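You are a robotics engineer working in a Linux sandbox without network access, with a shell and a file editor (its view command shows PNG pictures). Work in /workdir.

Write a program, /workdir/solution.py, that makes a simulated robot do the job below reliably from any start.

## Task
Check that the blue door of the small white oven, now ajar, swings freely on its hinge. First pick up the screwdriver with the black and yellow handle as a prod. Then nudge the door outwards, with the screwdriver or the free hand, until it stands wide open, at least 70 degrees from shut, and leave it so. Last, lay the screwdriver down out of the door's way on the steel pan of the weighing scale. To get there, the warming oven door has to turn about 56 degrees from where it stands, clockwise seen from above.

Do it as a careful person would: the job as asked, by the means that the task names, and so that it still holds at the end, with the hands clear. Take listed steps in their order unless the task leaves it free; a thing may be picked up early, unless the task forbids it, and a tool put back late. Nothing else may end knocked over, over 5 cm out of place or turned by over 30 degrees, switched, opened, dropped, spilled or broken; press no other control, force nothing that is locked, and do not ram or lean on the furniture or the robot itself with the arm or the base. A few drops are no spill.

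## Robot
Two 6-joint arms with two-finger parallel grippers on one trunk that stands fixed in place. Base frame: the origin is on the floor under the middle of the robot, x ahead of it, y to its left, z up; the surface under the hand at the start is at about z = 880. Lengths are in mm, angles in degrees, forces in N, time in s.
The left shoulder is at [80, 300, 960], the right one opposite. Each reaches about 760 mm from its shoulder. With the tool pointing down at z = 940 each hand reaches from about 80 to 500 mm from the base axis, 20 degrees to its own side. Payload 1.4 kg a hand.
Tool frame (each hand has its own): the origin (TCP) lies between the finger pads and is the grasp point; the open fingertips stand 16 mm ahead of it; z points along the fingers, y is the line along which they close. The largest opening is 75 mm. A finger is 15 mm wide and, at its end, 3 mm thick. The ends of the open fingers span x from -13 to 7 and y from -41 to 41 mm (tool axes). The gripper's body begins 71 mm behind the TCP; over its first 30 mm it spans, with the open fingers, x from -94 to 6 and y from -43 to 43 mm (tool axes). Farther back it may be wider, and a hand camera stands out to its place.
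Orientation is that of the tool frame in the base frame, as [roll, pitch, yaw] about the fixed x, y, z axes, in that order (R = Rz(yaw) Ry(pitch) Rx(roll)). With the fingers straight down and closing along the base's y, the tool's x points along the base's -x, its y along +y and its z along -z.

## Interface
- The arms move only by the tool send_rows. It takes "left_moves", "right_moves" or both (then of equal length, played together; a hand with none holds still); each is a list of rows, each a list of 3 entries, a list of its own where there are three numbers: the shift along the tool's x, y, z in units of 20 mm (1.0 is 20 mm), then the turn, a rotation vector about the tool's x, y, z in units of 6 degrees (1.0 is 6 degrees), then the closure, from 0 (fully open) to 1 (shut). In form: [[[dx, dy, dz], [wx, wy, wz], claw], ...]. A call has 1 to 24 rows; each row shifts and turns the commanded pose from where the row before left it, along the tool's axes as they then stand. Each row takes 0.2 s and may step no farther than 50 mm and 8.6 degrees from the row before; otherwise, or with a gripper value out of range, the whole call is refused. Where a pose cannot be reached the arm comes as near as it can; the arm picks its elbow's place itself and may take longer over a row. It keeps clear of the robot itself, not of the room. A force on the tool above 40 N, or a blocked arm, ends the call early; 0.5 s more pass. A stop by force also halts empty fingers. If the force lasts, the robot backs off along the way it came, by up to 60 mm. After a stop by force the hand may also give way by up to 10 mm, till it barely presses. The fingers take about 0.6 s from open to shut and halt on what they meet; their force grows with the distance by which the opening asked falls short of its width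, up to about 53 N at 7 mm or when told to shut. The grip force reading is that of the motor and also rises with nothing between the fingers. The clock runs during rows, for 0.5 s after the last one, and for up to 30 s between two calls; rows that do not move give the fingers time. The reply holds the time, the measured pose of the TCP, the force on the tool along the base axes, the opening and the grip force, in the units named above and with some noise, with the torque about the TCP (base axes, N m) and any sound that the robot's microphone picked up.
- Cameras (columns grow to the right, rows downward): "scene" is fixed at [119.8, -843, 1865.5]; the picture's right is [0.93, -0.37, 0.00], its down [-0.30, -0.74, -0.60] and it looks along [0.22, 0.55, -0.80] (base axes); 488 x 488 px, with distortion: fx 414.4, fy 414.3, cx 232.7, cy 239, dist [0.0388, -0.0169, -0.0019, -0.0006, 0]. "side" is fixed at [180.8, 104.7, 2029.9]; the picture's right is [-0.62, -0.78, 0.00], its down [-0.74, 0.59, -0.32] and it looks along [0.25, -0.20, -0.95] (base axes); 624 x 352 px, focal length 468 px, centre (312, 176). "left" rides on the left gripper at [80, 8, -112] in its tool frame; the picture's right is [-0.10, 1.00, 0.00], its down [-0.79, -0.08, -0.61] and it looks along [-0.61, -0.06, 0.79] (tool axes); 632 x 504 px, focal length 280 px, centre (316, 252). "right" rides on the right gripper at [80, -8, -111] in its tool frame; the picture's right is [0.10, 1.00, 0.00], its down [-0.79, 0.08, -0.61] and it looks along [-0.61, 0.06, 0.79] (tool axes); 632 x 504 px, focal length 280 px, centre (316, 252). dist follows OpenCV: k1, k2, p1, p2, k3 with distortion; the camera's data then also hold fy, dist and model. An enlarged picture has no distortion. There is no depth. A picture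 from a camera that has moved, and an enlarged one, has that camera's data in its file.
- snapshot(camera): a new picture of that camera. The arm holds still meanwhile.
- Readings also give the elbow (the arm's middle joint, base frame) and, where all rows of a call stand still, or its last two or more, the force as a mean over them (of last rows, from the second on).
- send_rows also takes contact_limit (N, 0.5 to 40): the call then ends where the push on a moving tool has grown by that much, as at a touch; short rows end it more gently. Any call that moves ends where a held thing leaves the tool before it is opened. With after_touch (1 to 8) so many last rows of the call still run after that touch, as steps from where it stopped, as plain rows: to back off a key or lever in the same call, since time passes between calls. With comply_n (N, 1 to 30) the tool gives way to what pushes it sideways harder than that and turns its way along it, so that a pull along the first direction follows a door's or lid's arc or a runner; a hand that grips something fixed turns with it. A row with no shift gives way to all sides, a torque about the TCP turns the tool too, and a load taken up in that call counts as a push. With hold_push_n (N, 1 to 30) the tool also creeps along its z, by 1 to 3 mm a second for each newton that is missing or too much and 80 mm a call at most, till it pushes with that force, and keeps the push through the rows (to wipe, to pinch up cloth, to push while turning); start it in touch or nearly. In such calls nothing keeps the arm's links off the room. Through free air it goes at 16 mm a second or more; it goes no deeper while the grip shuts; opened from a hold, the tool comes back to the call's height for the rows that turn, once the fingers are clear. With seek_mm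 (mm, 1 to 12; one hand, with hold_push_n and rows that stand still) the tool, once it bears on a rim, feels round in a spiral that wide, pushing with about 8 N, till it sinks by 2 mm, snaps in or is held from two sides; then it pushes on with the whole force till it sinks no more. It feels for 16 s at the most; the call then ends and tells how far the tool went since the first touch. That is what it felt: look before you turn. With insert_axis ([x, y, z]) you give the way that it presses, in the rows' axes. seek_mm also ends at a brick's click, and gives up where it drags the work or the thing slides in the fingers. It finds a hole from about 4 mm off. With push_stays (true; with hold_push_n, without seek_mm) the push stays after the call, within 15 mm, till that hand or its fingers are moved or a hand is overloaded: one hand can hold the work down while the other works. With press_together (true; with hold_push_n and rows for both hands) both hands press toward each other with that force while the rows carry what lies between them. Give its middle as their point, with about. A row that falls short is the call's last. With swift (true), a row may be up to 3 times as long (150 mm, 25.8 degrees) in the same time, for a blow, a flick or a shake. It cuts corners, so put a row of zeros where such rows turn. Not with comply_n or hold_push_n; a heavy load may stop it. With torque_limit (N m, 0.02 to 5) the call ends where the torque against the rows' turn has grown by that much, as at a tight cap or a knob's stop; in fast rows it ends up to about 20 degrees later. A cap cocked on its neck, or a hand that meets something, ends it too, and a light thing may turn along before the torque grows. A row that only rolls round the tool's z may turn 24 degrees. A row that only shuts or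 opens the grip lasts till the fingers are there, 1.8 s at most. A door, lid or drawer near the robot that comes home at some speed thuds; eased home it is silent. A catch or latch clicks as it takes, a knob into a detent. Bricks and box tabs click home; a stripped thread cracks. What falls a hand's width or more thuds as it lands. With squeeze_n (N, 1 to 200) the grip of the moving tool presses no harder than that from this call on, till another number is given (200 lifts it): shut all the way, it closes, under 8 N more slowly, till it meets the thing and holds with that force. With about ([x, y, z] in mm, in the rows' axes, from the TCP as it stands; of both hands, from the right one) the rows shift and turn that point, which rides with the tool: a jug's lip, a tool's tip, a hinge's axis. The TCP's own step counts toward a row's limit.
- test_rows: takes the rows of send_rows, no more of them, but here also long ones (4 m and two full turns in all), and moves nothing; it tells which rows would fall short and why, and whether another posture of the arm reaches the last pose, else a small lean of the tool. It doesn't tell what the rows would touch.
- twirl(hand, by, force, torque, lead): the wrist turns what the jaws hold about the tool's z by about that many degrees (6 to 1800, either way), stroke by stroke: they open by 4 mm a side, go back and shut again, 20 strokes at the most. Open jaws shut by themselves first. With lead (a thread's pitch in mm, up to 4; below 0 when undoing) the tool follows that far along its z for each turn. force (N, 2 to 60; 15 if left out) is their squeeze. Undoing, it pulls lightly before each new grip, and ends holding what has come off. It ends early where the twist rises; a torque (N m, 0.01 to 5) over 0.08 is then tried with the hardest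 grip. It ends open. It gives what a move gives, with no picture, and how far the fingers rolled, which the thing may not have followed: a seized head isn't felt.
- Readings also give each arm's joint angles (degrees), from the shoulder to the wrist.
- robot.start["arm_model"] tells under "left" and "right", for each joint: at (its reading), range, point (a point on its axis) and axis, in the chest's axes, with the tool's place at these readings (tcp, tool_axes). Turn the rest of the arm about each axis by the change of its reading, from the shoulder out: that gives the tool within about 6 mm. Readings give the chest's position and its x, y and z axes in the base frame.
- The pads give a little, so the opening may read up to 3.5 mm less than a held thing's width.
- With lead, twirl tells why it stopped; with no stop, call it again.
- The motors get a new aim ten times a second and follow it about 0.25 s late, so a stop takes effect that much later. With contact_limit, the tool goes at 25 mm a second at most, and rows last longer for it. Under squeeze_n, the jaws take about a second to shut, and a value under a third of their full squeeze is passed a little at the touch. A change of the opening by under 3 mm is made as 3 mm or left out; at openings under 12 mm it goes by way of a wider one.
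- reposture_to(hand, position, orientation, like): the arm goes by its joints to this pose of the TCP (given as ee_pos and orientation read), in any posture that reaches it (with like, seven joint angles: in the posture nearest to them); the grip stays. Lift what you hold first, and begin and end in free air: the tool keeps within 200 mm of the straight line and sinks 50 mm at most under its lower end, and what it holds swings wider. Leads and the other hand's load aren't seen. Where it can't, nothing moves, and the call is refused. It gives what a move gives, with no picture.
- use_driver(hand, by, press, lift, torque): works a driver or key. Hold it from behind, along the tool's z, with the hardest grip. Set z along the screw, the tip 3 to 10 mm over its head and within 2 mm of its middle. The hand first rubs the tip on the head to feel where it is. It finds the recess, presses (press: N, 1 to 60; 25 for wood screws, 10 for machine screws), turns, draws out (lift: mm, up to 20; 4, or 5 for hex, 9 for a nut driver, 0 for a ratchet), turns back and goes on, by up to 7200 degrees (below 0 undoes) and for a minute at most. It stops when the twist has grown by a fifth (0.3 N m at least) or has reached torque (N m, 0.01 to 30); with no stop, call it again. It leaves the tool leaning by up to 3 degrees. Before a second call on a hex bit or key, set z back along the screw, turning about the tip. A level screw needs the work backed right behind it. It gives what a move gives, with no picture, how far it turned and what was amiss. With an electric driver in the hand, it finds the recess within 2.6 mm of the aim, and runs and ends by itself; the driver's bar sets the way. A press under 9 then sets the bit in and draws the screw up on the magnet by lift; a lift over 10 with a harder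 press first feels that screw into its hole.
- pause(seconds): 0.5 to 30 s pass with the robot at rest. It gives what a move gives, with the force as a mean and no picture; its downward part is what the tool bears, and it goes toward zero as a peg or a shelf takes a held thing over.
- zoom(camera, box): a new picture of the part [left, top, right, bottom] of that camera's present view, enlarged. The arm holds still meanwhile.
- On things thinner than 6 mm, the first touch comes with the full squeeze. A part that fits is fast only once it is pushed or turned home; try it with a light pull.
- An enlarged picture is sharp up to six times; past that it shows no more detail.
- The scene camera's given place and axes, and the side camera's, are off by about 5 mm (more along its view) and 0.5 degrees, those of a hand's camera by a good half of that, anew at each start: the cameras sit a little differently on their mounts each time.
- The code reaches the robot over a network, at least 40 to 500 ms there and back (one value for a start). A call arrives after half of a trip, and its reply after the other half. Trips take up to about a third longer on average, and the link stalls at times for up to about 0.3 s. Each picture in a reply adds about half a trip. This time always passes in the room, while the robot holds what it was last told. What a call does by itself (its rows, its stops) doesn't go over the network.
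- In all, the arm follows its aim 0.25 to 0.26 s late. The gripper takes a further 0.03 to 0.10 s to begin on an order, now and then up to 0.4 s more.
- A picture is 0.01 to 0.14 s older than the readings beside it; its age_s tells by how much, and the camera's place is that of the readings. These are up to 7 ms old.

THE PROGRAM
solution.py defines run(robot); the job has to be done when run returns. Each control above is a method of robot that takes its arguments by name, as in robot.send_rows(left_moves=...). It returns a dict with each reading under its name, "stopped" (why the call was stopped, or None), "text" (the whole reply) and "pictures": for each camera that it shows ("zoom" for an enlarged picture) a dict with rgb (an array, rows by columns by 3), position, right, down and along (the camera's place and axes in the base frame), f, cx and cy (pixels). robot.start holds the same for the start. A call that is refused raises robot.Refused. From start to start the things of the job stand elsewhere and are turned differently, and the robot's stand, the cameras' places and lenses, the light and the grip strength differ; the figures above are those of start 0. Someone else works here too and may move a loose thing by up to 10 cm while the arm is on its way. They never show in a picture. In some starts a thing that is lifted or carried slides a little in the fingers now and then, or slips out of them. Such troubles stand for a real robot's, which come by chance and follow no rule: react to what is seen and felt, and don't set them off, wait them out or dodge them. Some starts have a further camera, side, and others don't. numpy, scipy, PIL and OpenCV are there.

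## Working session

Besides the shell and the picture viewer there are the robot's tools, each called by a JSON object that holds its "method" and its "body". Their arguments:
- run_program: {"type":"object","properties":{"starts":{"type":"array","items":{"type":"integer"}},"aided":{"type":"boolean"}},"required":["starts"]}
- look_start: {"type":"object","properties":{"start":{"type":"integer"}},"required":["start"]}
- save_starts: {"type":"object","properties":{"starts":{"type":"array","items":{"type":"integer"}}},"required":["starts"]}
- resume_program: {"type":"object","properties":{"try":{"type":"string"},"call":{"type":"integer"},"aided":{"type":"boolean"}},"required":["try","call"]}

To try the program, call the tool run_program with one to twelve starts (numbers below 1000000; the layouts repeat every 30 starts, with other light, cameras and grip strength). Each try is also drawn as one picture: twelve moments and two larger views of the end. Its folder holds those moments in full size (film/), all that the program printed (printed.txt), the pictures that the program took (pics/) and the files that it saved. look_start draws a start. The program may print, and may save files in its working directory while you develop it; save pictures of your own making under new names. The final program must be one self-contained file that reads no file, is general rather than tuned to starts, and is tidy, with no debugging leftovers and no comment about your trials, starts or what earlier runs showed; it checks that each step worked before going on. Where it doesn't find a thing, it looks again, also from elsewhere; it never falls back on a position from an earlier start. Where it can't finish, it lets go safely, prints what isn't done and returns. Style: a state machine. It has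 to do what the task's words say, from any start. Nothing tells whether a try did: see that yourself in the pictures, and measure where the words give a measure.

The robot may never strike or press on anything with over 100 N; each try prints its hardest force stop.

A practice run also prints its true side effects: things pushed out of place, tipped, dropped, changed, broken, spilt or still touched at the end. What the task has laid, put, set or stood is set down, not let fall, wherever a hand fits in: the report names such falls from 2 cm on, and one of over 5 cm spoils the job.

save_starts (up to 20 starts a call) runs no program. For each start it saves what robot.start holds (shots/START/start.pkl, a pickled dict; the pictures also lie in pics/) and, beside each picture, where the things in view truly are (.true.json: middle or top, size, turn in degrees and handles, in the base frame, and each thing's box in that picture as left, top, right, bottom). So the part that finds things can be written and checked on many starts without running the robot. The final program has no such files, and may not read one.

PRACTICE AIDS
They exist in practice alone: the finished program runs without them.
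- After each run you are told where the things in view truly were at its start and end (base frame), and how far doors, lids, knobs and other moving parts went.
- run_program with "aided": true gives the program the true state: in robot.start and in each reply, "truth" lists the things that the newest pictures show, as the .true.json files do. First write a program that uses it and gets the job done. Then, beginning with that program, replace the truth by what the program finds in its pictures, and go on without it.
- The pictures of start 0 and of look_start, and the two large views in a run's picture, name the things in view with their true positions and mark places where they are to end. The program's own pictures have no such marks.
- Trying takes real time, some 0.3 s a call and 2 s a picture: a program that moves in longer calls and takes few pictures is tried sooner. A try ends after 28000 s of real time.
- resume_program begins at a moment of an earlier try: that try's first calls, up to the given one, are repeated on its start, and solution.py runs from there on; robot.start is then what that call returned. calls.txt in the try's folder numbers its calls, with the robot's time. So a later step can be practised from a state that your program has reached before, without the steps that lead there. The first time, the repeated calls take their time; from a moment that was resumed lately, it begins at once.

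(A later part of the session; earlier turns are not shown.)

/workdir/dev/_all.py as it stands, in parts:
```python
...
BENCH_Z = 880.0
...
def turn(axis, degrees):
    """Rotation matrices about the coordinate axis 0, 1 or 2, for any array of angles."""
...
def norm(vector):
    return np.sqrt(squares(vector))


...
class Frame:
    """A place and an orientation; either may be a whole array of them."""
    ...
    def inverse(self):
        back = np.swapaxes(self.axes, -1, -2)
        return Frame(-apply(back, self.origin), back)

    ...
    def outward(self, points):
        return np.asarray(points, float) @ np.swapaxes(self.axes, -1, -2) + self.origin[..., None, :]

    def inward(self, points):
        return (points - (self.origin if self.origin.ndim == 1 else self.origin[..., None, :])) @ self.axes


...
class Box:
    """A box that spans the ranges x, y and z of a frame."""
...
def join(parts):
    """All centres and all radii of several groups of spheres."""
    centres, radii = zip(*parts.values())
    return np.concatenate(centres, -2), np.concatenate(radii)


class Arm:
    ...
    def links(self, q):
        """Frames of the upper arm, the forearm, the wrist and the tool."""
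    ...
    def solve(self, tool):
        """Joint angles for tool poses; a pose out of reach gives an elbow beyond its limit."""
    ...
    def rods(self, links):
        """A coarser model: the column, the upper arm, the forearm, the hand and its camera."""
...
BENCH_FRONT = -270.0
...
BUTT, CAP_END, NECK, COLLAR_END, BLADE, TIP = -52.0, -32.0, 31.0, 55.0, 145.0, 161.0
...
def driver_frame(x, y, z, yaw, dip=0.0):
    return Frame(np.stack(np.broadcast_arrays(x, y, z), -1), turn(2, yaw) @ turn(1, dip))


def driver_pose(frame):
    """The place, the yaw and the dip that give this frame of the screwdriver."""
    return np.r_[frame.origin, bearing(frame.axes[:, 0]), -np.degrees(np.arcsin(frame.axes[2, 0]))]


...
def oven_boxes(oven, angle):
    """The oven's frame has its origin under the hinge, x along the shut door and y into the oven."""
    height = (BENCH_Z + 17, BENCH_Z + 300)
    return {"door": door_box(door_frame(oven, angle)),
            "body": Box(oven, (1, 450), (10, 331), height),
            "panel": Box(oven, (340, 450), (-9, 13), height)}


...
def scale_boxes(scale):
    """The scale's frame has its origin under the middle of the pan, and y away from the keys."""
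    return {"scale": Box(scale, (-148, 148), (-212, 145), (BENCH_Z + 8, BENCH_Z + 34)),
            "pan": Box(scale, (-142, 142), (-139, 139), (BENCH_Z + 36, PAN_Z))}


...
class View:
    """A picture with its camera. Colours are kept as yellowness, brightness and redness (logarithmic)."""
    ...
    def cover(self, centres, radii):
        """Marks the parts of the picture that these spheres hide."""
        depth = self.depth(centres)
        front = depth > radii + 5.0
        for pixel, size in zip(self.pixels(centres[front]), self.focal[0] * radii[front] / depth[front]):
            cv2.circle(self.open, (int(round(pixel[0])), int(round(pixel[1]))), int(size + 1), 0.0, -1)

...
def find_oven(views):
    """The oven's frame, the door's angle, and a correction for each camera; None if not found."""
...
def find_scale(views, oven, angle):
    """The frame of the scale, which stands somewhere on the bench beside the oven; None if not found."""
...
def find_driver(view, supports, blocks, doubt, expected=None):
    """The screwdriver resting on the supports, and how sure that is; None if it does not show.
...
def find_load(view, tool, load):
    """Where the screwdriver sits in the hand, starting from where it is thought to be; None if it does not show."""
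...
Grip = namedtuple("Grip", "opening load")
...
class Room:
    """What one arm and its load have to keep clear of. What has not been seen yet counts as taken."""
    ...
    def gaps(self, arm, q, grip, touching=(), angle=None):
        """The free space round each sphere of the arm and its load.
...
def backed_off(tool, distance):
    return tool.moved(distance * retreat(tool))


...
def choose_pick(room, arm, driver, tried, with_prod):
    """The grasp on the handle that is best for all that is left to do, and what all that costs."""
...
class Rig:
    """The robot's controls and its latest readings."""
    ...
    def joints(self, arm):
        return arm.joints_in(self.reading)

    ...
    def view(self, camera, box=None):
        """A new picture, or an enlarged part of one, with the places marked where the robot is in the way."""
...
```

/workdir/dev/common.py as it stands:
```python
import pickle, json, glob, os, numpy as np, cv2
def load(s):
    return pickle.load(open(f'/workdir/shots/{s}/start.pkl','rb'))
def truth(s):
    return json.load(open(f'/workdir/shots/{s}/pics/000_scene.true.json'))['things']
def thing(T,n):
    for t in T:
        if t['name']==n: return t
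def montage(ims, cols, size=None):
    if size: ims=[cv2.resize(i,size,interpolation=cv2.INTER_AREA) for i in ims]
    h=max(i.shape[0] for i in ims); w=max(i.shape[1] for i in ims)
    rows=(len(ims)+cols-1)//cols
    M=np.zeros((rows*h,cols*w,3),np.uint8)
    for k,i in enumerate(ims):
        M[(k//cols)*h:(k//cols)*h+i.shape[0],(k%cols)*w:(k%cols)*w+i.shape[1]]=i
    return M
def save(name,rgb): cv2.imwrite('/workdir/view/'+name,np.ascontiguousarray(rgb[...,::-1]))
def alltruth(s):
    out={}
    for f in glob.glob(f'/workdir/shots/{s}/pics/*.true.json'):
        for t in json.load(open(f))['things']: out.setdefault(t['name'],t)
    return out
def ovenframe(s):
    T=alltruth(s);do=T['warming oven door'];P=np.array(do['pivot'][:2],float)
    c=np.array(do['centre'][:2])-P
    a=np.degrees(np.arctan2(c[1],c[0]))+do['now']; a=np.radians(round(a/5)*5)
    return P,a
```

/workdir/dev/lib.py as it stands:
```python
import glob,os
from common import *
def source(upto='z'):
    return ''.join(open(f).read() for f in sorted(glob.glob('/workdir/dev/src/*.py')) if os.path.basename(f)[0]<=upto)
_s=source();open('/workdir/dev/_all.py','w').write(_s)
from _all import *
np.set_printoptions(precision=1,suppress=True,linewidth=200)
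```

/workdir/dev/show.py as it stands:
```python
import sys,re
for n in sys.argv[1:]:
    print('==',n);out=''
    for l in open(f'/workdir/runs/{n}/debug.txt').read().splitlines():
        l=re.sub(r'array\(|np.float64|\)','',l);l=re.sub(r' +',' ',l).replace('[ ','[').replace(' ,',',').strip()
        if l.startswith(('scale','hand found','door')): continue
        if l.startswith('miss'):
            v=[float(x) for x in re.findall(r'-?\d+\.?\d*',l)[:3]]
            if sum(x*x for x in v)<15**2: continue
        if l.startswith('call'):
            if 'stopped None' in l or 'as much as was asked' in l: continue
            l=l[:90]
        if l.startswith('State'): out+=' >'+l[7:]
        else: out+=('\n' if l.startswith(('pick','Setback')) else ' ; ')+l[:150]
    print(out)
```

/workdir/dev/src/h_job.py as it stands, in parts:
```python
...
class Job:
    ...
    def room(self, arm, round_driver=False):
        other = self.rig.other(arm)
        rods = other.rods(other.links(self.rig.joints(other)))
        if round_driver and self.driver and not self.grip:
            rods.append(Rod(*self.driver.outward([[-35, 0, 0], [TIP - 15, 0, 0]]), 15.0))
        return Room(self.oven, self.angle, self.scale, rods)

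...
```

{"method": "run_program", "body": {"starts": [1031,1032,1037]}}

```text
start 1031: the program ran to its end; ended at 87 s after 40 calls; force stops 0; side effects: none; picture: runs/033_start1031/film.png
truly, at the start (base frame, mm): flat screwdriver middle [513.0, -324.0, 895.0], turned -111.0 degrees; warming oven door middle [753.0, -141.0, 1037.0], turned to 30.0 degrees (shut 0.0, open 100.0); parts scale pan top [360.0, -643.0, 930.0], turned 135.0 degrees; scale power key middle [190.0, -558.0, 914.0], slid to -0.0 (shut 0.0, open 2.0); scale tare key middle [155.0, -593.0, 914.0], slid to -0.0 (shut 0.0, open 2.0); parts scale middle [335.0, -618.0, 905.0], turned 135.0 degrees; skirted relay middle [71.0, -679.0, 903.0], turned 135.0 degrees; skirted relay middle [21.0, -728.0, 903.0], turned 135.0 degrees; relay tester middle [131.0, -838.0, 911.0], turned 135.0 degrees; skirted relay middle [-28.0, -778.0, 903.0], turned 135.0 degrees; middle checking bench drawer middle [119.0, -826.0, 757.0], slid to 0.0 (shut 0.0, open 465.0); warming oven dial middle [622.0, -361.0, 985.0], turned to 0.0 degrees (shut 0.0, open 135.0)
truly, at the end (base frame, mm): flat screwdriver middle [365.0, -591.0, 945.0], turned 75.0 degrees; warming oven door middle [799.0, 24.0, 1037.0], turned to 90.5 degrees (shut 0.0, open 100.0); parts scale pan top [360.0, -643.0, 930.0], turned 135.0 degrees
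truly, parts that move: warming oven door turns from 0 (shut) to 100 (open) degrees: 30 at the start, 30 to 90.5 on the way, 90.5 at the end; scale power key slides from 0 (shut) to 2 (open) mm: -0 at the start, -0 to -0 on the way, -0 at the end; scale tare key slides from 0 (shut) to 2 (open) mm: -0 at the start, -0 to -0 on the way, -0 at the end; middle checking bench drawer slides from 0 (shut) to 465 (open) mm: 0 at the start, 0 to 0 on the way, 0 at the end; warming oven dial turns from 0 (shut) to 135 (open) degrees: 0 at the start, 0 to 0 on the way, 0 at the end; left checking bench drawer slides from 0 (shut) to 465 (open) mm: 0 at the start, 0 to 0 on the way, 0 at the end; relay test key slides from 0 (shut) to 2 (open) mm: -0 at the start, -0 to -0 on the way, -0 at the end
survey assess choose reach aim grasp check_grip line_up push check_door check_grip lay withdraw survey assess report

start 1032: the program ran to its end; ended at 80 s after 41 calls; force stops 0; side effects: none; picture: runs/033_start1032/film.png
truly, at the start (base frame, mm): flat screwdriver middle [450.0, -306.0, 895.0], turned -114.0 degrees; warming oven door middle [753.0, -141.0, 1037.0], turned to 30.0 degrees (shut 0.0, open 100.0); parts scale pan top [307.0, -596.0, 930.0], turned 134.0 degrees; scale power key middle [139.0, -507.0, 914.0], slid to -0.0 (shut 0.0, open 2.0); scale tare key middle [103.0, -542.0, 914.0], slid to -0.0 (shut 0.0, open 2.0); parts scale middle [283.0, -570.0, 905.0], turned 134.0 degrees; left checking bench drawer middle [594.0, -351.0, 757.0], slid to 0.0 (shut 0.0, open 465.0); warming oven dial middle [623.0, -361.0, 985.0], turned to 0.0 degrees (shut 0.0, open 135.0); skirted relay middle [71.0, -679.0, 903.0], turned 135.0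 degrees
truly, at the end (base frame, mm): flat screwdriver middle [313.0, -568.0, 945.0], turned 101.0 degrees; warming oven door middle [790.0, 15.0, 1037.0], turned to 86.3 degrees (shut 0.0, open 100.0); parts scale pan top [307.0, -596.0, 930.0], turned 134.0 degrees
truly, parts that move: warming oven door turns from 0 (shut) to 100 (open) degrees: 30 at the start, 30 to 86.3 on the way, 86.3 at the end; scale power key slides from 0 (shut) to 2 (open) mm: -0 at the start, -0 to -0 on the way, -0 at the end; scale tare key slides from 0 (shut) to 2 (open) mm: -0 at the start, -0 to -0 on the way, -0 at the end; left checking bench drawer slides from 0 (shut) to 465 (open) mm: 0 at the start, 0 to 0 on the way, 0 at the end; warming oven dial turns from 0 (shut) to 135 (open) degrees: 0 at the start, 0 to 0 on the way, 0 at the end; relay test key slides from 0 (shut) to 2 (open) mm: -0 at the start, -0 to -0 on the way, -0 at the end
survey assess choose reach aim grasp check_grip line_up push check_door check_grip lay withdraw survey assess report

start 1037: the program ran to its end; ended at 78 s after 41 calls; force stops 0; side effects: none; picture: runs/033_start1037/film.png
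truly, at the start (base frame, mm): flat screwdriver middle [467.0, -326.0, 895.0], turned 117.0 degrees; warming oven door middle [718.0, -176.0, 1037.0], turned to 30.0 degrees (shut 0.0, open 100.0); parts scale pan top [367.0, -672.0, 930.0], turned 135.0 degrees; scale power key middle [197.0, -588.0, 914.0], slid to -0.0 (shut 0.0, open 2.0); scale tare key middle [162.0, -623.0, 914.0], slid to -0.0 (shut 0.0, open 2.0); parts scale middle [342.0, -648.0, 905.0], turned 135.0 degrees; skirted relay middle [35.0, -714.0, 903.0], turned 135.0 degrees; skirted relay middle [-14.0, -764.0, 903.0], turned 135.0 degrees; relay test key middle [53.0, -831.0, 930.0], slid to -0.0 (shut 0.0, open 2.0); relay tester middle [95.0, -873.0, 911.0], turned 135.0 degrees; warming oven dial middle [587.0, -396.0, 985.0], turned to 0.0 degrees (shut 0.0, open 135.0); middle checking bench drawer middle [83.0, -861.0, 757.0], slid to 0.0 (shut 0.0, open 465.0); left checking bench drawer middle [558.0, -386.0, 757.0], slid to 0.0 (shut 0.0, open 465.0)
truly, at the end (base frame, mm): flat screwdriver middle [364.0, -629.0, 945.0], turned 75.0 degrees; warming oven door middle [756.0, -19.0, 1037.0], turned to 87.0 degrees (shut 0.0, open 100.0); parts scale pan top [367.0, -672.0, 930.0], turned 135.0 degrees
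truly, parts that move: warming oven door turns from 0 (shut) to 100 (open) degrees: 30 at the start, 30 to 87 on the way, 87 at the end; scale power key slides from 0 (shut) to 2 (open) mm: -0 at the start, -0 to -0 on the way, -0 at the end; scale tare key slides from 0 (shut) to 2 (open) mm: -0 at the start, -0 to -0 on the way, -0 at the end; relay test key slides from 0 (shut) to 2 (open) mm: -0 at the start, -0 to -0 on the way, -0 at the end; warming oven dial turns from 0 (shut) to 135 (open) degrees: 0 at the start, 0 to 0 on the way, 0 at the end; middle checking bench drawer slides from 0 (shut) to 465 (open) mm: 0 at the start, 0 to 0 on the way, 0 at the end; left checking bench drawer slides from 0 (shut) to 465 (open) mm: 0 at the start, 0 to 0 on the way, 0 at the end
survey assess choose reach aim grasp check_grip line_up push check_door check_grip lay withdraw survey assess report
```

```bash
cd /workdir/dev; python3 show.py 033_start1032 033_start1031; cd ..; python3 - <<'EOF'
from PIL import Image
fs=[f'runs/032_start1032/pics/{n}.png' for n in ('010_right','016_right','023_right','031_right','042_right')]+['runs/032_start1032/film/07_58s.png']
ims=[Image.open(f).convert('RGB').resize((506,403)) for f in fs]
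o=Image.new('RGB',(506*3,403*2))
for k,i in enumerate(ims): o.paste(i,(506*(k%3),403*(k//3)))
o.save('view/s1032b.png')
EOF
```

```text
== 033_start1032
 >survey ; found [([474.3, -253.3, 895.5], (1.4, ([473.9, -253., 895.5], (1.4] >assess >choose
pick 0.2 right 61.41428571428571 [-5. -0. 3.9] [0.9 0. -0.3] [-0.3 0. -0.9] False >reach ; path {'door': -9, 'panel': -9, 'dial': -9, 'bench': -9, 'scale': -9, 'pan': -9} >aim ; seen ([4., 0.1, -1.3], [0.3, -0.1, 3.5] ; seen ([1.8, 0.3, -0.2], [0.7, -0.3, 0.1] >grasp ; touch [-0.7 0.8 -3.4] [1.3, -0.9, 5.2] ; grip 32.3 52.7 [-6.2 3.1 -4.2] ; miss [1.3 2.9 -20.9] [-0.9 0.9 0. ] F [-0.4, 0.9, -3.4] w 32.3 t 20.4 >check_grip ; load fit [0.3 -5. -0.7 -4. -4. ] 0.64 80 0.60 / [0. -4.6 -0.9 -3.9 -4. ] 0.65 80 0.60 / >line_up ; prod 3.0 [10.6 30.9 127.9 -61.9 159.1 96.9] [33.9 50. 73.1 -3.3 159.2 108.3] [21.2 290.4 956. 86. 287.9 945. ] ; path {'door': 16, 'panel': 54, 'dial': 28, 'bench': 26, 'scale': 34, 'pan': 34} ; load fit [1.4 1.7 0.2 -1.2 -0.8] 0.53 77 0.72 / [1.4 1.8 0.3 -1.3 -0.7] 0.51 78 0.70 / >push ; miss [1.8 8.5 -15.4] [0.9 1. -1.4] F [8.0, 4.9, -4.5] w 32.3 t 51.3 >check_door >check_grip ; load fit [3.3 -2.6 3. 0.6 -1.3] 0.51 76 0.62 / [2.9 -2.5 2.9 0.7 -1.5] 0.53 76 0.59 / >lay ; path {'door': 63, 'panel': 38, 'dial': 31, 'bench': 19, 'scale': 43, 'pan': 29} ; load fit [-4. -0.1 -3.1 2.6 -1. ] 0.51 77 0.66 / [-4.3 -0.5 -4. 3.4 -1.7] 0.52 77 0.67 / ; touch [-0.5 -1. 2.6] [3.2, -2.8, 7.9] ; miss [-4.7 1.7 -18.6] [1.5 2. -0.4] F [-1.8, 1.6, -3.3] w 55.4 t 72.9 >withdraw ; path {'door': 78, 'panel': 78, 'dial': 78, 'bench': 78, 'scale': 63, 'pan': 47} >survey ; found [([325.1, -621.6, 944.9], (1.4, ([324.4, -620.9, 945.5], (1.4] >assess >report ; Done: the door stands 87 degrees from shut ; Done: the screwdriver lies on the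 pan
== 033_start1031
 >survey ; found [([532.4, -270.2, 895.3], (1.4, ([531.9, -269.3, 895.4], (1.5] >assess >choose
pick 0.2 right 61.41428571428571 [-5. -0. 3.9] [0.9 0. -0.3] [-0.3 0. -0.9] False >reach ; path {'door': 39, 'panel': 33, 'dial': 33, 'bench': 67, 'scale': 49, 'pan': 40} >aim ; seen ([8.8, 5.6, 9.4], [4.2, -1.7, 0.2] ; seen ([-2.4, -2.7, 1.5], [-1., 0.4, 1.1] >grasp ; touch [-0.8 3.2 -5.6] [7.8, -1.5, 3.9] ; grip 32.0 58.4 [-0.1 3.5 -5.7] >check_grip ; load fit [2.3 -3.2 -1.6 -0.9 2.3] 0.67 79 0.73 / [2.2 -3.1 -1.7 -1. 2.4] 0.70 79 0.72 / >line_up ; prod 2.0 [10.6 30.9 129.4 -64.8 158.2 94. ] [33.7 51.3 86.6 -40.6 157.3 97.4] [21.4 290.3 958.8 85.9 290.1 968.5] ; path {'door': 20, 'panel': 38, 'dial': 29, 'bench': 26, 'scale': 32, 'pan': 34} ; load fit [4.1 -0.8 -1.6 1.2 2.6] 0.65 78 0.66 / [4.1 -0.6 -1.1 1.8 2.1] 0.66 77 0.65 / >push ; miss [3.8 9.6 -12.3] [0.8 1.6 0.3] F [6.8, 5.4, -5.2] w 31.3 t 53.4 >check_door >check_grip ; load fit [2.2 -1.2 0.5 -0.6 1.5] 0.52 77 0.68 / [1. 1. 0.1 0.9 0.9] 0.59 75 0.59 / >lay ; path {'door': 77, 'panel': 40, 'dial': 31, 'bench': 22, 'scale': 43, 'pan': 29} ; load fit [0.6 3.9 -6.4 0. 2.4] 0.77 77 0.61 / [0.4 4.2 -6.9 0.1 2.4] 0.80 76 0.60 / ; touch [2.2 -2.8 13.7] [2.0, -4.9, 7.2] >withdraw ; path {'door': 76, 'panel': 52, 'dial': 76, 'bench': 76, 'scale': 71, 'pan': 55} >survey ; found [None, ([350., -644.9, 945.6], (1.3] >assess >report ; Done: the door stands 91 degrees from shut ; Done: the screwdriver lies on the pan
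```

View /workdir/view/s1032b.png

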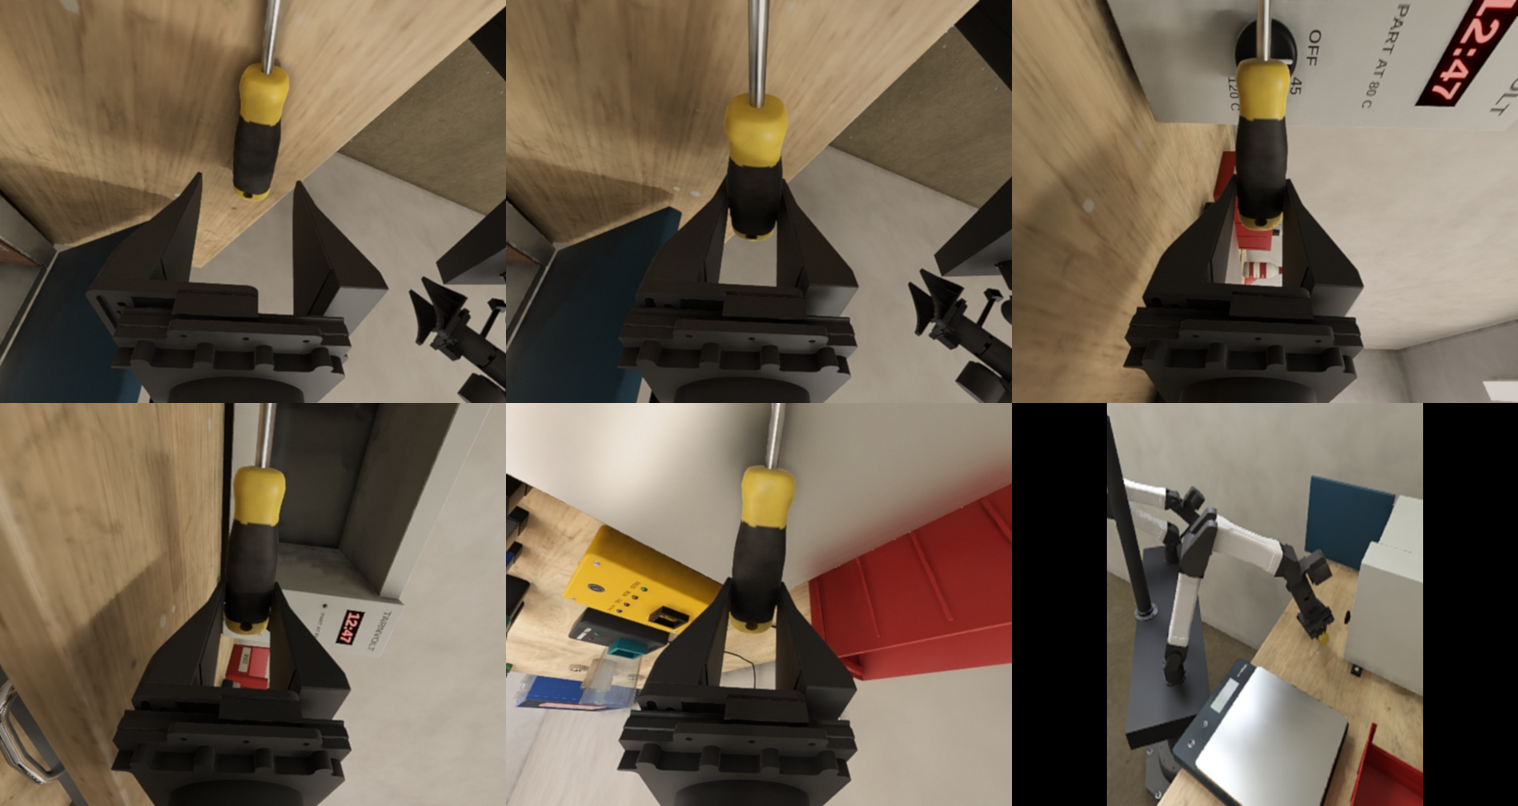

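```bash
cd /workdir/dev; python3 - <<'EOF'
import glob,re,numpy as np
for f in sorted(glob.glob('/workdir/runs/*/debug.txt')):
    st=None;seq=[]
    for l in open(f):
        if l.startswith('State'): st=l[7:].strip()
        if l.startswith('  scale') and 'None' not in l:
            v=[float(x) for x in re.findall(r'-?\d+\.\d*',l.replace('float64',''))]
            seq.append((st,np.array(v[:2]),v[3]))
    if len(seq)>1 and max(np.linalg.norm(p-seq[0][1]) for _,p,_ in seq)>12:
        print(f.split('/')[-2],[(s,(p-seq[0][1]).round().tolist(),round(a-seq[0][2])) for s,p,a in seq])
EOF
cat > t_1031.py <<'EOF'
from lib import *
import json,sys,_all
from PIL import Image
def pic(R,n):
    j=json.load(open(R+n+'.json'));j['rgb']=np.array(Image.open(R+n+'.png').convert('RGB'));return j
def setup(run,dbg):
    R=f'/workdir/runs/{run}/pics/'
    start,log=pickle.load(open(f'/workdir/runs/{dbg}/log.pkl','rb'))
    class Fk:
        def __init__(s): s.start=start
        def snapshot(s,camera): return start
    rig=Rig(Fk());views=[rig.view(c) for c in rig.fixed_cameras];o,a,cor=find_oven(views)
    for v,c in zip(views,cor): v.frame=c@v.frame
    S=find_scale(views,o,a);arm=rig.arms[0]
    return R,rig,o,a,cor,S,arm
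def hand(R,n,arm,op):
    v=View(pic(R,n));tool=v.frame@arm.lens.inverse()
    parts=arm.parts(arm.links(arm.solve(tool)),op)
    c,r=join({k:parts[k] for k in ('hand','fingers')});v.cover(c,r+1.5)
    return v,tool
if __name__=='__main__':
    R,rig,o,a,cor,S,arm=setup('032_start1031','033_start1031')
    sup=[Box(o,(-20,950),(BENCH_FRONT,200),(0,BENCH_Z)),*scale_boxes(S).values()];bl=list(oven_boxes(o,a).values())
    other=rig.arms[1];room=Room(o,a,S,other.rods(other.links(rig.joints(other))))
    Ds={}
    for n in ('007_right','012_right'):
        v,tool=hand(R,n,arm,55.);f=find_driver(v,sup,bl,(10.,4.));Ds[n]=f[0];print(n,driver_pose(f[0]),'in oven',o.inward(f[0].origin),'tool',tool.origin)
    for n,c in zip(('019_scene','020_side'),cor):
        f=find_driver(View(pic(R,n),c),sup,bl,(2.,1.5));Ds[n]=f[0];print(n,driver_pose(f[0]),'in oven',o.inward(f[0].origin))
    x,y,_,yaw,_=driver_pose(Ds['007_right']);D=driver_frame(x,y,895.5,yaw)
    pk,c=choose_pick(room,arm,D,[],True);print('pick',pk.cost,c,pk.opening,pk.hover.origin,pk.grip.load.axes)
    for n,d in [('planned',D)]+list(Ds.items()):
        t=d@pk.grip.load.inverse()
        print(n,[round(float(room.gaps(arm,arm.solve(backed_off(t,k)),Grip(pk.opening,None),('bench',)).min())) for k in (65,48,32,16,0)])
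    R,rig,o,a,cor,S,arm=setup('032_start1032','033_start1032')
    L=Frame([6.,0,2],turn(1,20))
    for n in ('016_right','023_right','031_right','042_right'):
        v,tool=hand(R,n,arm,31.);L=find_load(v,tool,L) or L;print(n,L.origin,L.axes[:,0]*10,'tip',L.outward([[TIP,0,0]])[0],(tool@L).outward([[TIP,0,0]])[0])
EOF
OMP_NUM_THREADS=1 python3 t_1031.py | grep -v "load fit"
```

```text
018_start85 [('survey', [0.0, 0.0], 0), ('check_door', [-47.0, 47.0], 180), ('lay', [-0.0, 0.0], 0), ('lay', [0.0, -0.0], 0), ('survey', [0.0, -0.0], 0)]
007_right [ 577.4 -318.   911.7 -116.8    2.7] in oven [397.8 -83.5 911.7] tool [ 532.4 -278.1  967.4]
012_right [ 598.1 -339.3  909.  -119.     1.8] in oven [398.3 -53.8 909. ] tool [ 577.5 -295.   959.1]
019_scene [ 586.7 -346.3  895.3 -115.2    1.9] in oven [411.4 -56.9 895.3]
020_side [ 585.9 -345.   895.4 -115.9    0.4] in oven [411.  -58.4 895.4]
pick 5.787657197484663 11.970999454983 47.90526315789474 [ 576.6 -297.1  969.3] [[ 1.   0.  -0.2]
 [ 0.  -1.  -0.2]
 [-0.2  0.2 -1. ]]
planned [21, 15, 14, 12, 11]
007_right [24, 18, 13, 11, 10]
012_right [1, -6, -15, -19, -18]
019_scene [-5, -12, -13, -14, -16]
020_side [-3, -10, -11, -12, -14]
016_right [ 4.8 -0.3 -2.1] [ 9.4 -0.7 -3.3] tip [156.5 -11.2 -54.8] [ 421.4 -411.2  938. ]
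023_right [12.9 -0.6 11.1] [ 9.9 -0.7 -0.7] tip [173.  -12.1  -0.8] [ 700.3 -264.3  956.4]
031_right [11.4  0.2 12.8] [10.  -0.1 -0.6] tip [172.1  -1.7   2.9] [705.7   5.7 927.8]
042_right [11.1  0.5 14. ] [10.   0.1 -0.7] tip [171.6   2.5   2.3] [ 283.4 -511.2  941.2]
```

```bash
cd /workdir/dev; grep -n "load fit" src/*.py | cut -c1-250; cat > t_1032.py <<'EOF'
from t_1031 import *
import _all
R,rig,o,a,cor,S,arm=setup('032_start1032','033_start1032')
V={n:hand(R,n,arm,32.3) for n in ('016_right','023_right','031_right','042_right')}
for seed in range(6):
    _all.RANDOM=np.random.default_rng(seed)
    L=Frame([6.,0,2],turn(1,20));print('seed',seed)
    for n,(v,tool) in V.items():
        f=find_load(v,tool,L);L=f or L;print('     ',n,'ok' if f else 'NONE',L.origin,'tip',L.outward([[TIP,0,0]])[0])
print('tool at 042',V['042_right'][1].origin,V['042_right'][1].axes)
L=Frame([4.8,-0.3,-2.1],turn(1,19.5));print((V['042_right'][1]@L).outward([[0,0,0],[TIP,0,0]]))
EOF
OMP_NUM_THREADS=1 python3 t_1032.py
```

```text
src/e_finders.py:307:    print("  load fit", *[f"{f[0]} {f[1]:.2f} {f[2]} {scores(f[0]):.2f} /" for f in fits])  # DEBUG
seed 0
  load fit [ 0.4 -4.4 -0.8 -3.7 -3. ] 0.67 78 0.67 / [ 0.2 -4.3 -0.9 -3.8 -2.9] 0.67 78 0.67 /
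      016_right ok [ 4.7 -0.3 -2. ] tip [156.6 -11.  -54.4]
  load fit [ 0.8  2.3 -1.2  3.2 -2.4] 0.14 80 -0.22 / [  3.1  14.3 -15.1  -0.5  -3. ] 0.65 71 0.14 /
      023_right NONE [ 4.7 -0.3 -2. ] tip [156.6 -11.  -54.4]
  load fit [-0.5  4.   6.6 -0.  -1.8] 0.32 75 -0.16 / [  2.2  13.7 -15.3   3.5  -2. ] 0.65 72 0.14 /
      031_right NONE [ 4.7 -0.3 -2. ] tip [156.6 -11.  -54.4]
  load fit [ 1.3  7.   3.6 -2.8 -0.4] 0.25 77 0.01 / [  1.9  14.1 -12.9   4.8  -2.4] 0.72 74 0.30 /
      042_right ok [11.4 -0.  11.7] tip [171.5   2.5  -5.5]
seed 1
  load fit [ 0.4 -4.4 -0.8 -3.7 -3. ] 0.67 78 0.67 / [ 0.2 -4.3 -1.  -3.8 -2.9] 0.68 78 0.67 /
      016_right ok [ 4.7 -0.3 -2. ] tip [156.6 -11.  -54.4]
  load fit [ 1.2  2.4 -0.3  3.  -2.2] 0.14 80 -0.25 / [  3.4  14.  -14.8  -0.4  -3. ] 0.62 71 0.16 /
      023_right NONE [ 4.7 -0.3 -2. ] tip [156.6 -11.  -54.4]
  load fit [-0.5  4.4  5.9 -0.1 -2. ] 0.30 76 -0.16 / [  2.3  13.9 -14.7   3.1  -1.8] 0.61 72 0.14 /
      031_right NONE [ 4.7 -0.3 -2. ] tip [156.6 -11.  -54.4]
  load fit [ 1.4  7.   3.6 -2.9 -0.4] 0.23 77 0.01 / [  1.9  14.1 -13.    4.7  -2.3] 0.72 74 0.30 /
      042_right ok [11.4 -0.  11.8] tip [171.5   2.2  -5.1]
seed 2
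  load fit [ 0.4 -4.4 -0.8 -3.7 -3. ] 0.67 78 0.67 / [ 0.3 -4.3 -0.9 -3.8 -2.9] 0.67 78 0.67 /
      016_right ok [ 4.7 -0.3 -2.1] tip [156.6 -10.9 -54.6]
  load fit [ 1.5  2.2 -0.6  3.4 -2.5] 0.16 81 -0.24 / [  3.3  14.1 -14.7  -0.4  -3. ] 0.62 71 0.15 /
      023_right NONE [ 4.7 -0.3 -2.1] tip [156.6 -10.9 -54.6]
  load fit [-0.5  4.4  6.  -0.  -2. ] 0.30 77 -0.16 / [  2.2  14.  -14.7   3.1  -1.7] 0.62 71 0.14 /
      031_right NONE [ 4.7 -0.3 -2.1] tip [156.6 -10.9 -54.6]
  load fit [ 1.1  7.2  4.3 -2.5 -0.8] 0.23 77 0.06 / [  1.8  14.1 -13.    4.7  -2.3] 0.72 74 0.30 /
      042_right ok [11.4 -0.  11.8] tip [171.5   2.2  -5.5]
seed 3
  load fit [ 0.4 -4.4 -0.8 -3.7 -3. ] 0.67 78 0.67 / [ 0.2 -4.3 -0.9 -3.9 -2.9] 0.67 78 0.66 /
      016_right ok [ 4.8 -0.3 -2.2] tip [156.6 -10.8 -55. ]
  load fit [ 1.5  2.2 -0.5  3.3 -2.5] 0.16 81 -0.26 / [  3.   14.3 -15.2  -0.6  -3. ] 0.65 71 0.13 /
      023_right NONE [ 4.8 -0.3 -2.2] tip [156.6 -10.8 -55. ]
  load fit [-0.7  4.2  6.4 -0.1 -1.9] 0.32 76 -0.16 / [  2.   14.  -14.9   3.1  -1.8] 0.62 71 0.13 /
      031_right NONE [ 4.8 -0.3 -2.2] tip [156.6 -10.8 -55. ]
  load fit [ 0.8  4.9  7.4 -1.8 -0.5] 0.21 78 -0.16 / [  1.6  14.3 -13.2   4.7  -2.3] 0.72 74 0.28 /
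      042_right ok [11.4  0.  12. ] tip [171.5   2.4  -4.8]
seed 4
  load fit [ 0.4 -4.4 -0.8 -3.7 -3. ] 0.67 78 0.67 / [ 0.3 -4.3 -0.9 -3.8 -2.9] 0.68 78 0.67 /
      016_right ok [ 4.8 -0.3 -2.1] tip [156.6 -11.1 -54.6]
  load fit [ 2.3  2.1  0.5  3.1 -2. ] 0.14 80 -0.26 / [  3.6  13.6 -14.7  -0.3  -3. ] 0.65 71 0.17 /
      023_right ok [12.9 -0.6 10.9] tip [173.  -12.   -1.4]
  load fit [-1.5  1.5 -1.   3.4 -2.2] 0.74 72 0.61 / [-1.5  1.5 -1.   3.5 -2.3] 0.71 73 0.62 /
      031_right ok [11.4  0.2 12.8] tip [172.1  -1.7   3.2]
  load fit [-0.5  1.4  0.7  1.4 -2.6] 0.84 73 0.76 / [-0.6  1.3  1.2  1.4 -2.6] 0.79 72 0.76 /
      042_right ok [11.1  0.5 14. ] tip [171.6   2.6   2.5]
seed 5
  load fit [ 0.4 -4.4 -0.8 -3.7 -3. ] 0.67 78 0.67 / [ 0.2 -4.3 -0.9 -3.8 -2.9] 0.68 78 0.67 /
      016_right ok [ 4.7 -0.3 -2. ] tip [156.5 -11.1 -54.4]
  load fit [ 1.3  2.5 -0.5  3.3 -2.4] 0.15 81 -0.22 / [  3.3  14.  -15.1  -0.4  -3.1] 0.65 71 0.15 /
      023_right NONE [ 4.7 -0.3 -2. ] tip [156.5 -11.1 -54.4]
  load fit [-0.7  4.2  6.4 -0.  -1.9] 0.30 76 -0.16 / [  2.2  13.9 -15.2   3.7  -2.2] 0.63 71 0.15 /
      031_right NONE [ 4.7 -0.3 -2. ] tip [156.5 -11.1 -54.4]
  load fit [ 1.5  7.1  3.5 -2.7 -0.6] 0.23 78 0.03 / [  2.1  13.9 -12.7   4.8  -2.3] 0.71 73 0.31 /
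      042_right ok [11.5 -0.  11.5] tip [171.5   2.2  -6.5]
tool at 042 [ 282.2 -669.6 1007.6] [[-0.   1.  -0.1]
 [ 0.9 -0.  -0.4]
 [-0.4 -0.1 -0.9]]
[[ 282.  -664.3 1007.7]
 [ 283.8 -503.5 1000.8]]
```

```bash
cd /workdir/dev; ls; wc -l src/*.py; cat build.py
```

```text
_all.py
build.py
calib.py
colours.py
common.py
cover.txt
debug_tail.py
dims.json
exp_base.py
hp.py
hv.py
kin0.py
lib.py
meas.py
meas2.py
o.txt
ortho.py
rl.py
show.py
solution_final_v1.py
solution_final_v2.py
solution_v1_debug.py
src
src_v1
src_v2
src_v3
stats.py
summ.py
t1.py
t2.py
t3.py
t_1031.py
t_1032.py
t_25.py
t_cast.py
t_cover.py
t_crop.py
t_door.py
t_kin.py
t_lay.py
t_load1.py
t_miss.py
t_opts.py
t_plan.py
t_plan2.py
t_prod.py
t_prodfail.py
t_prodrobust.py
t_prodwhy.py
t_room.py
t_room2.py
t_room3.py
t_room4.py
t_sd.py
t_sd2.py
t_vis.py
t_wood.py
t_wood2.py
t_wood3.py
  158 src/a_geometry.py
  114 src/b_arm.py
   94 src/c_things.py
  146 src/d_views.py
  311 src/e_finders.py
  376 src/f_planning.py
  117 src/g_rig.py
  380 src/h_job.py
 1696 total
import sys,glob,re
src=''.join(open(f).read() for f in sorted(glob.glob('/workdir/dev/src/*.py')))
if len(sys.argv)>1 and sys.argv[1]=='final':
    src=''.join(l for l in src.splitlines(True) if not l.rstrip().endswith('# DEBUG'))
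else:
    src+='\nFLAGS = %r\n'%(sys.argv[1:],)+open('/workdir/dev/debug_tail.py').read()
open('/workdir/solution.py','w').write(src);compile(src,'s','exec');print(len(src.splitlines()),'lines')
```

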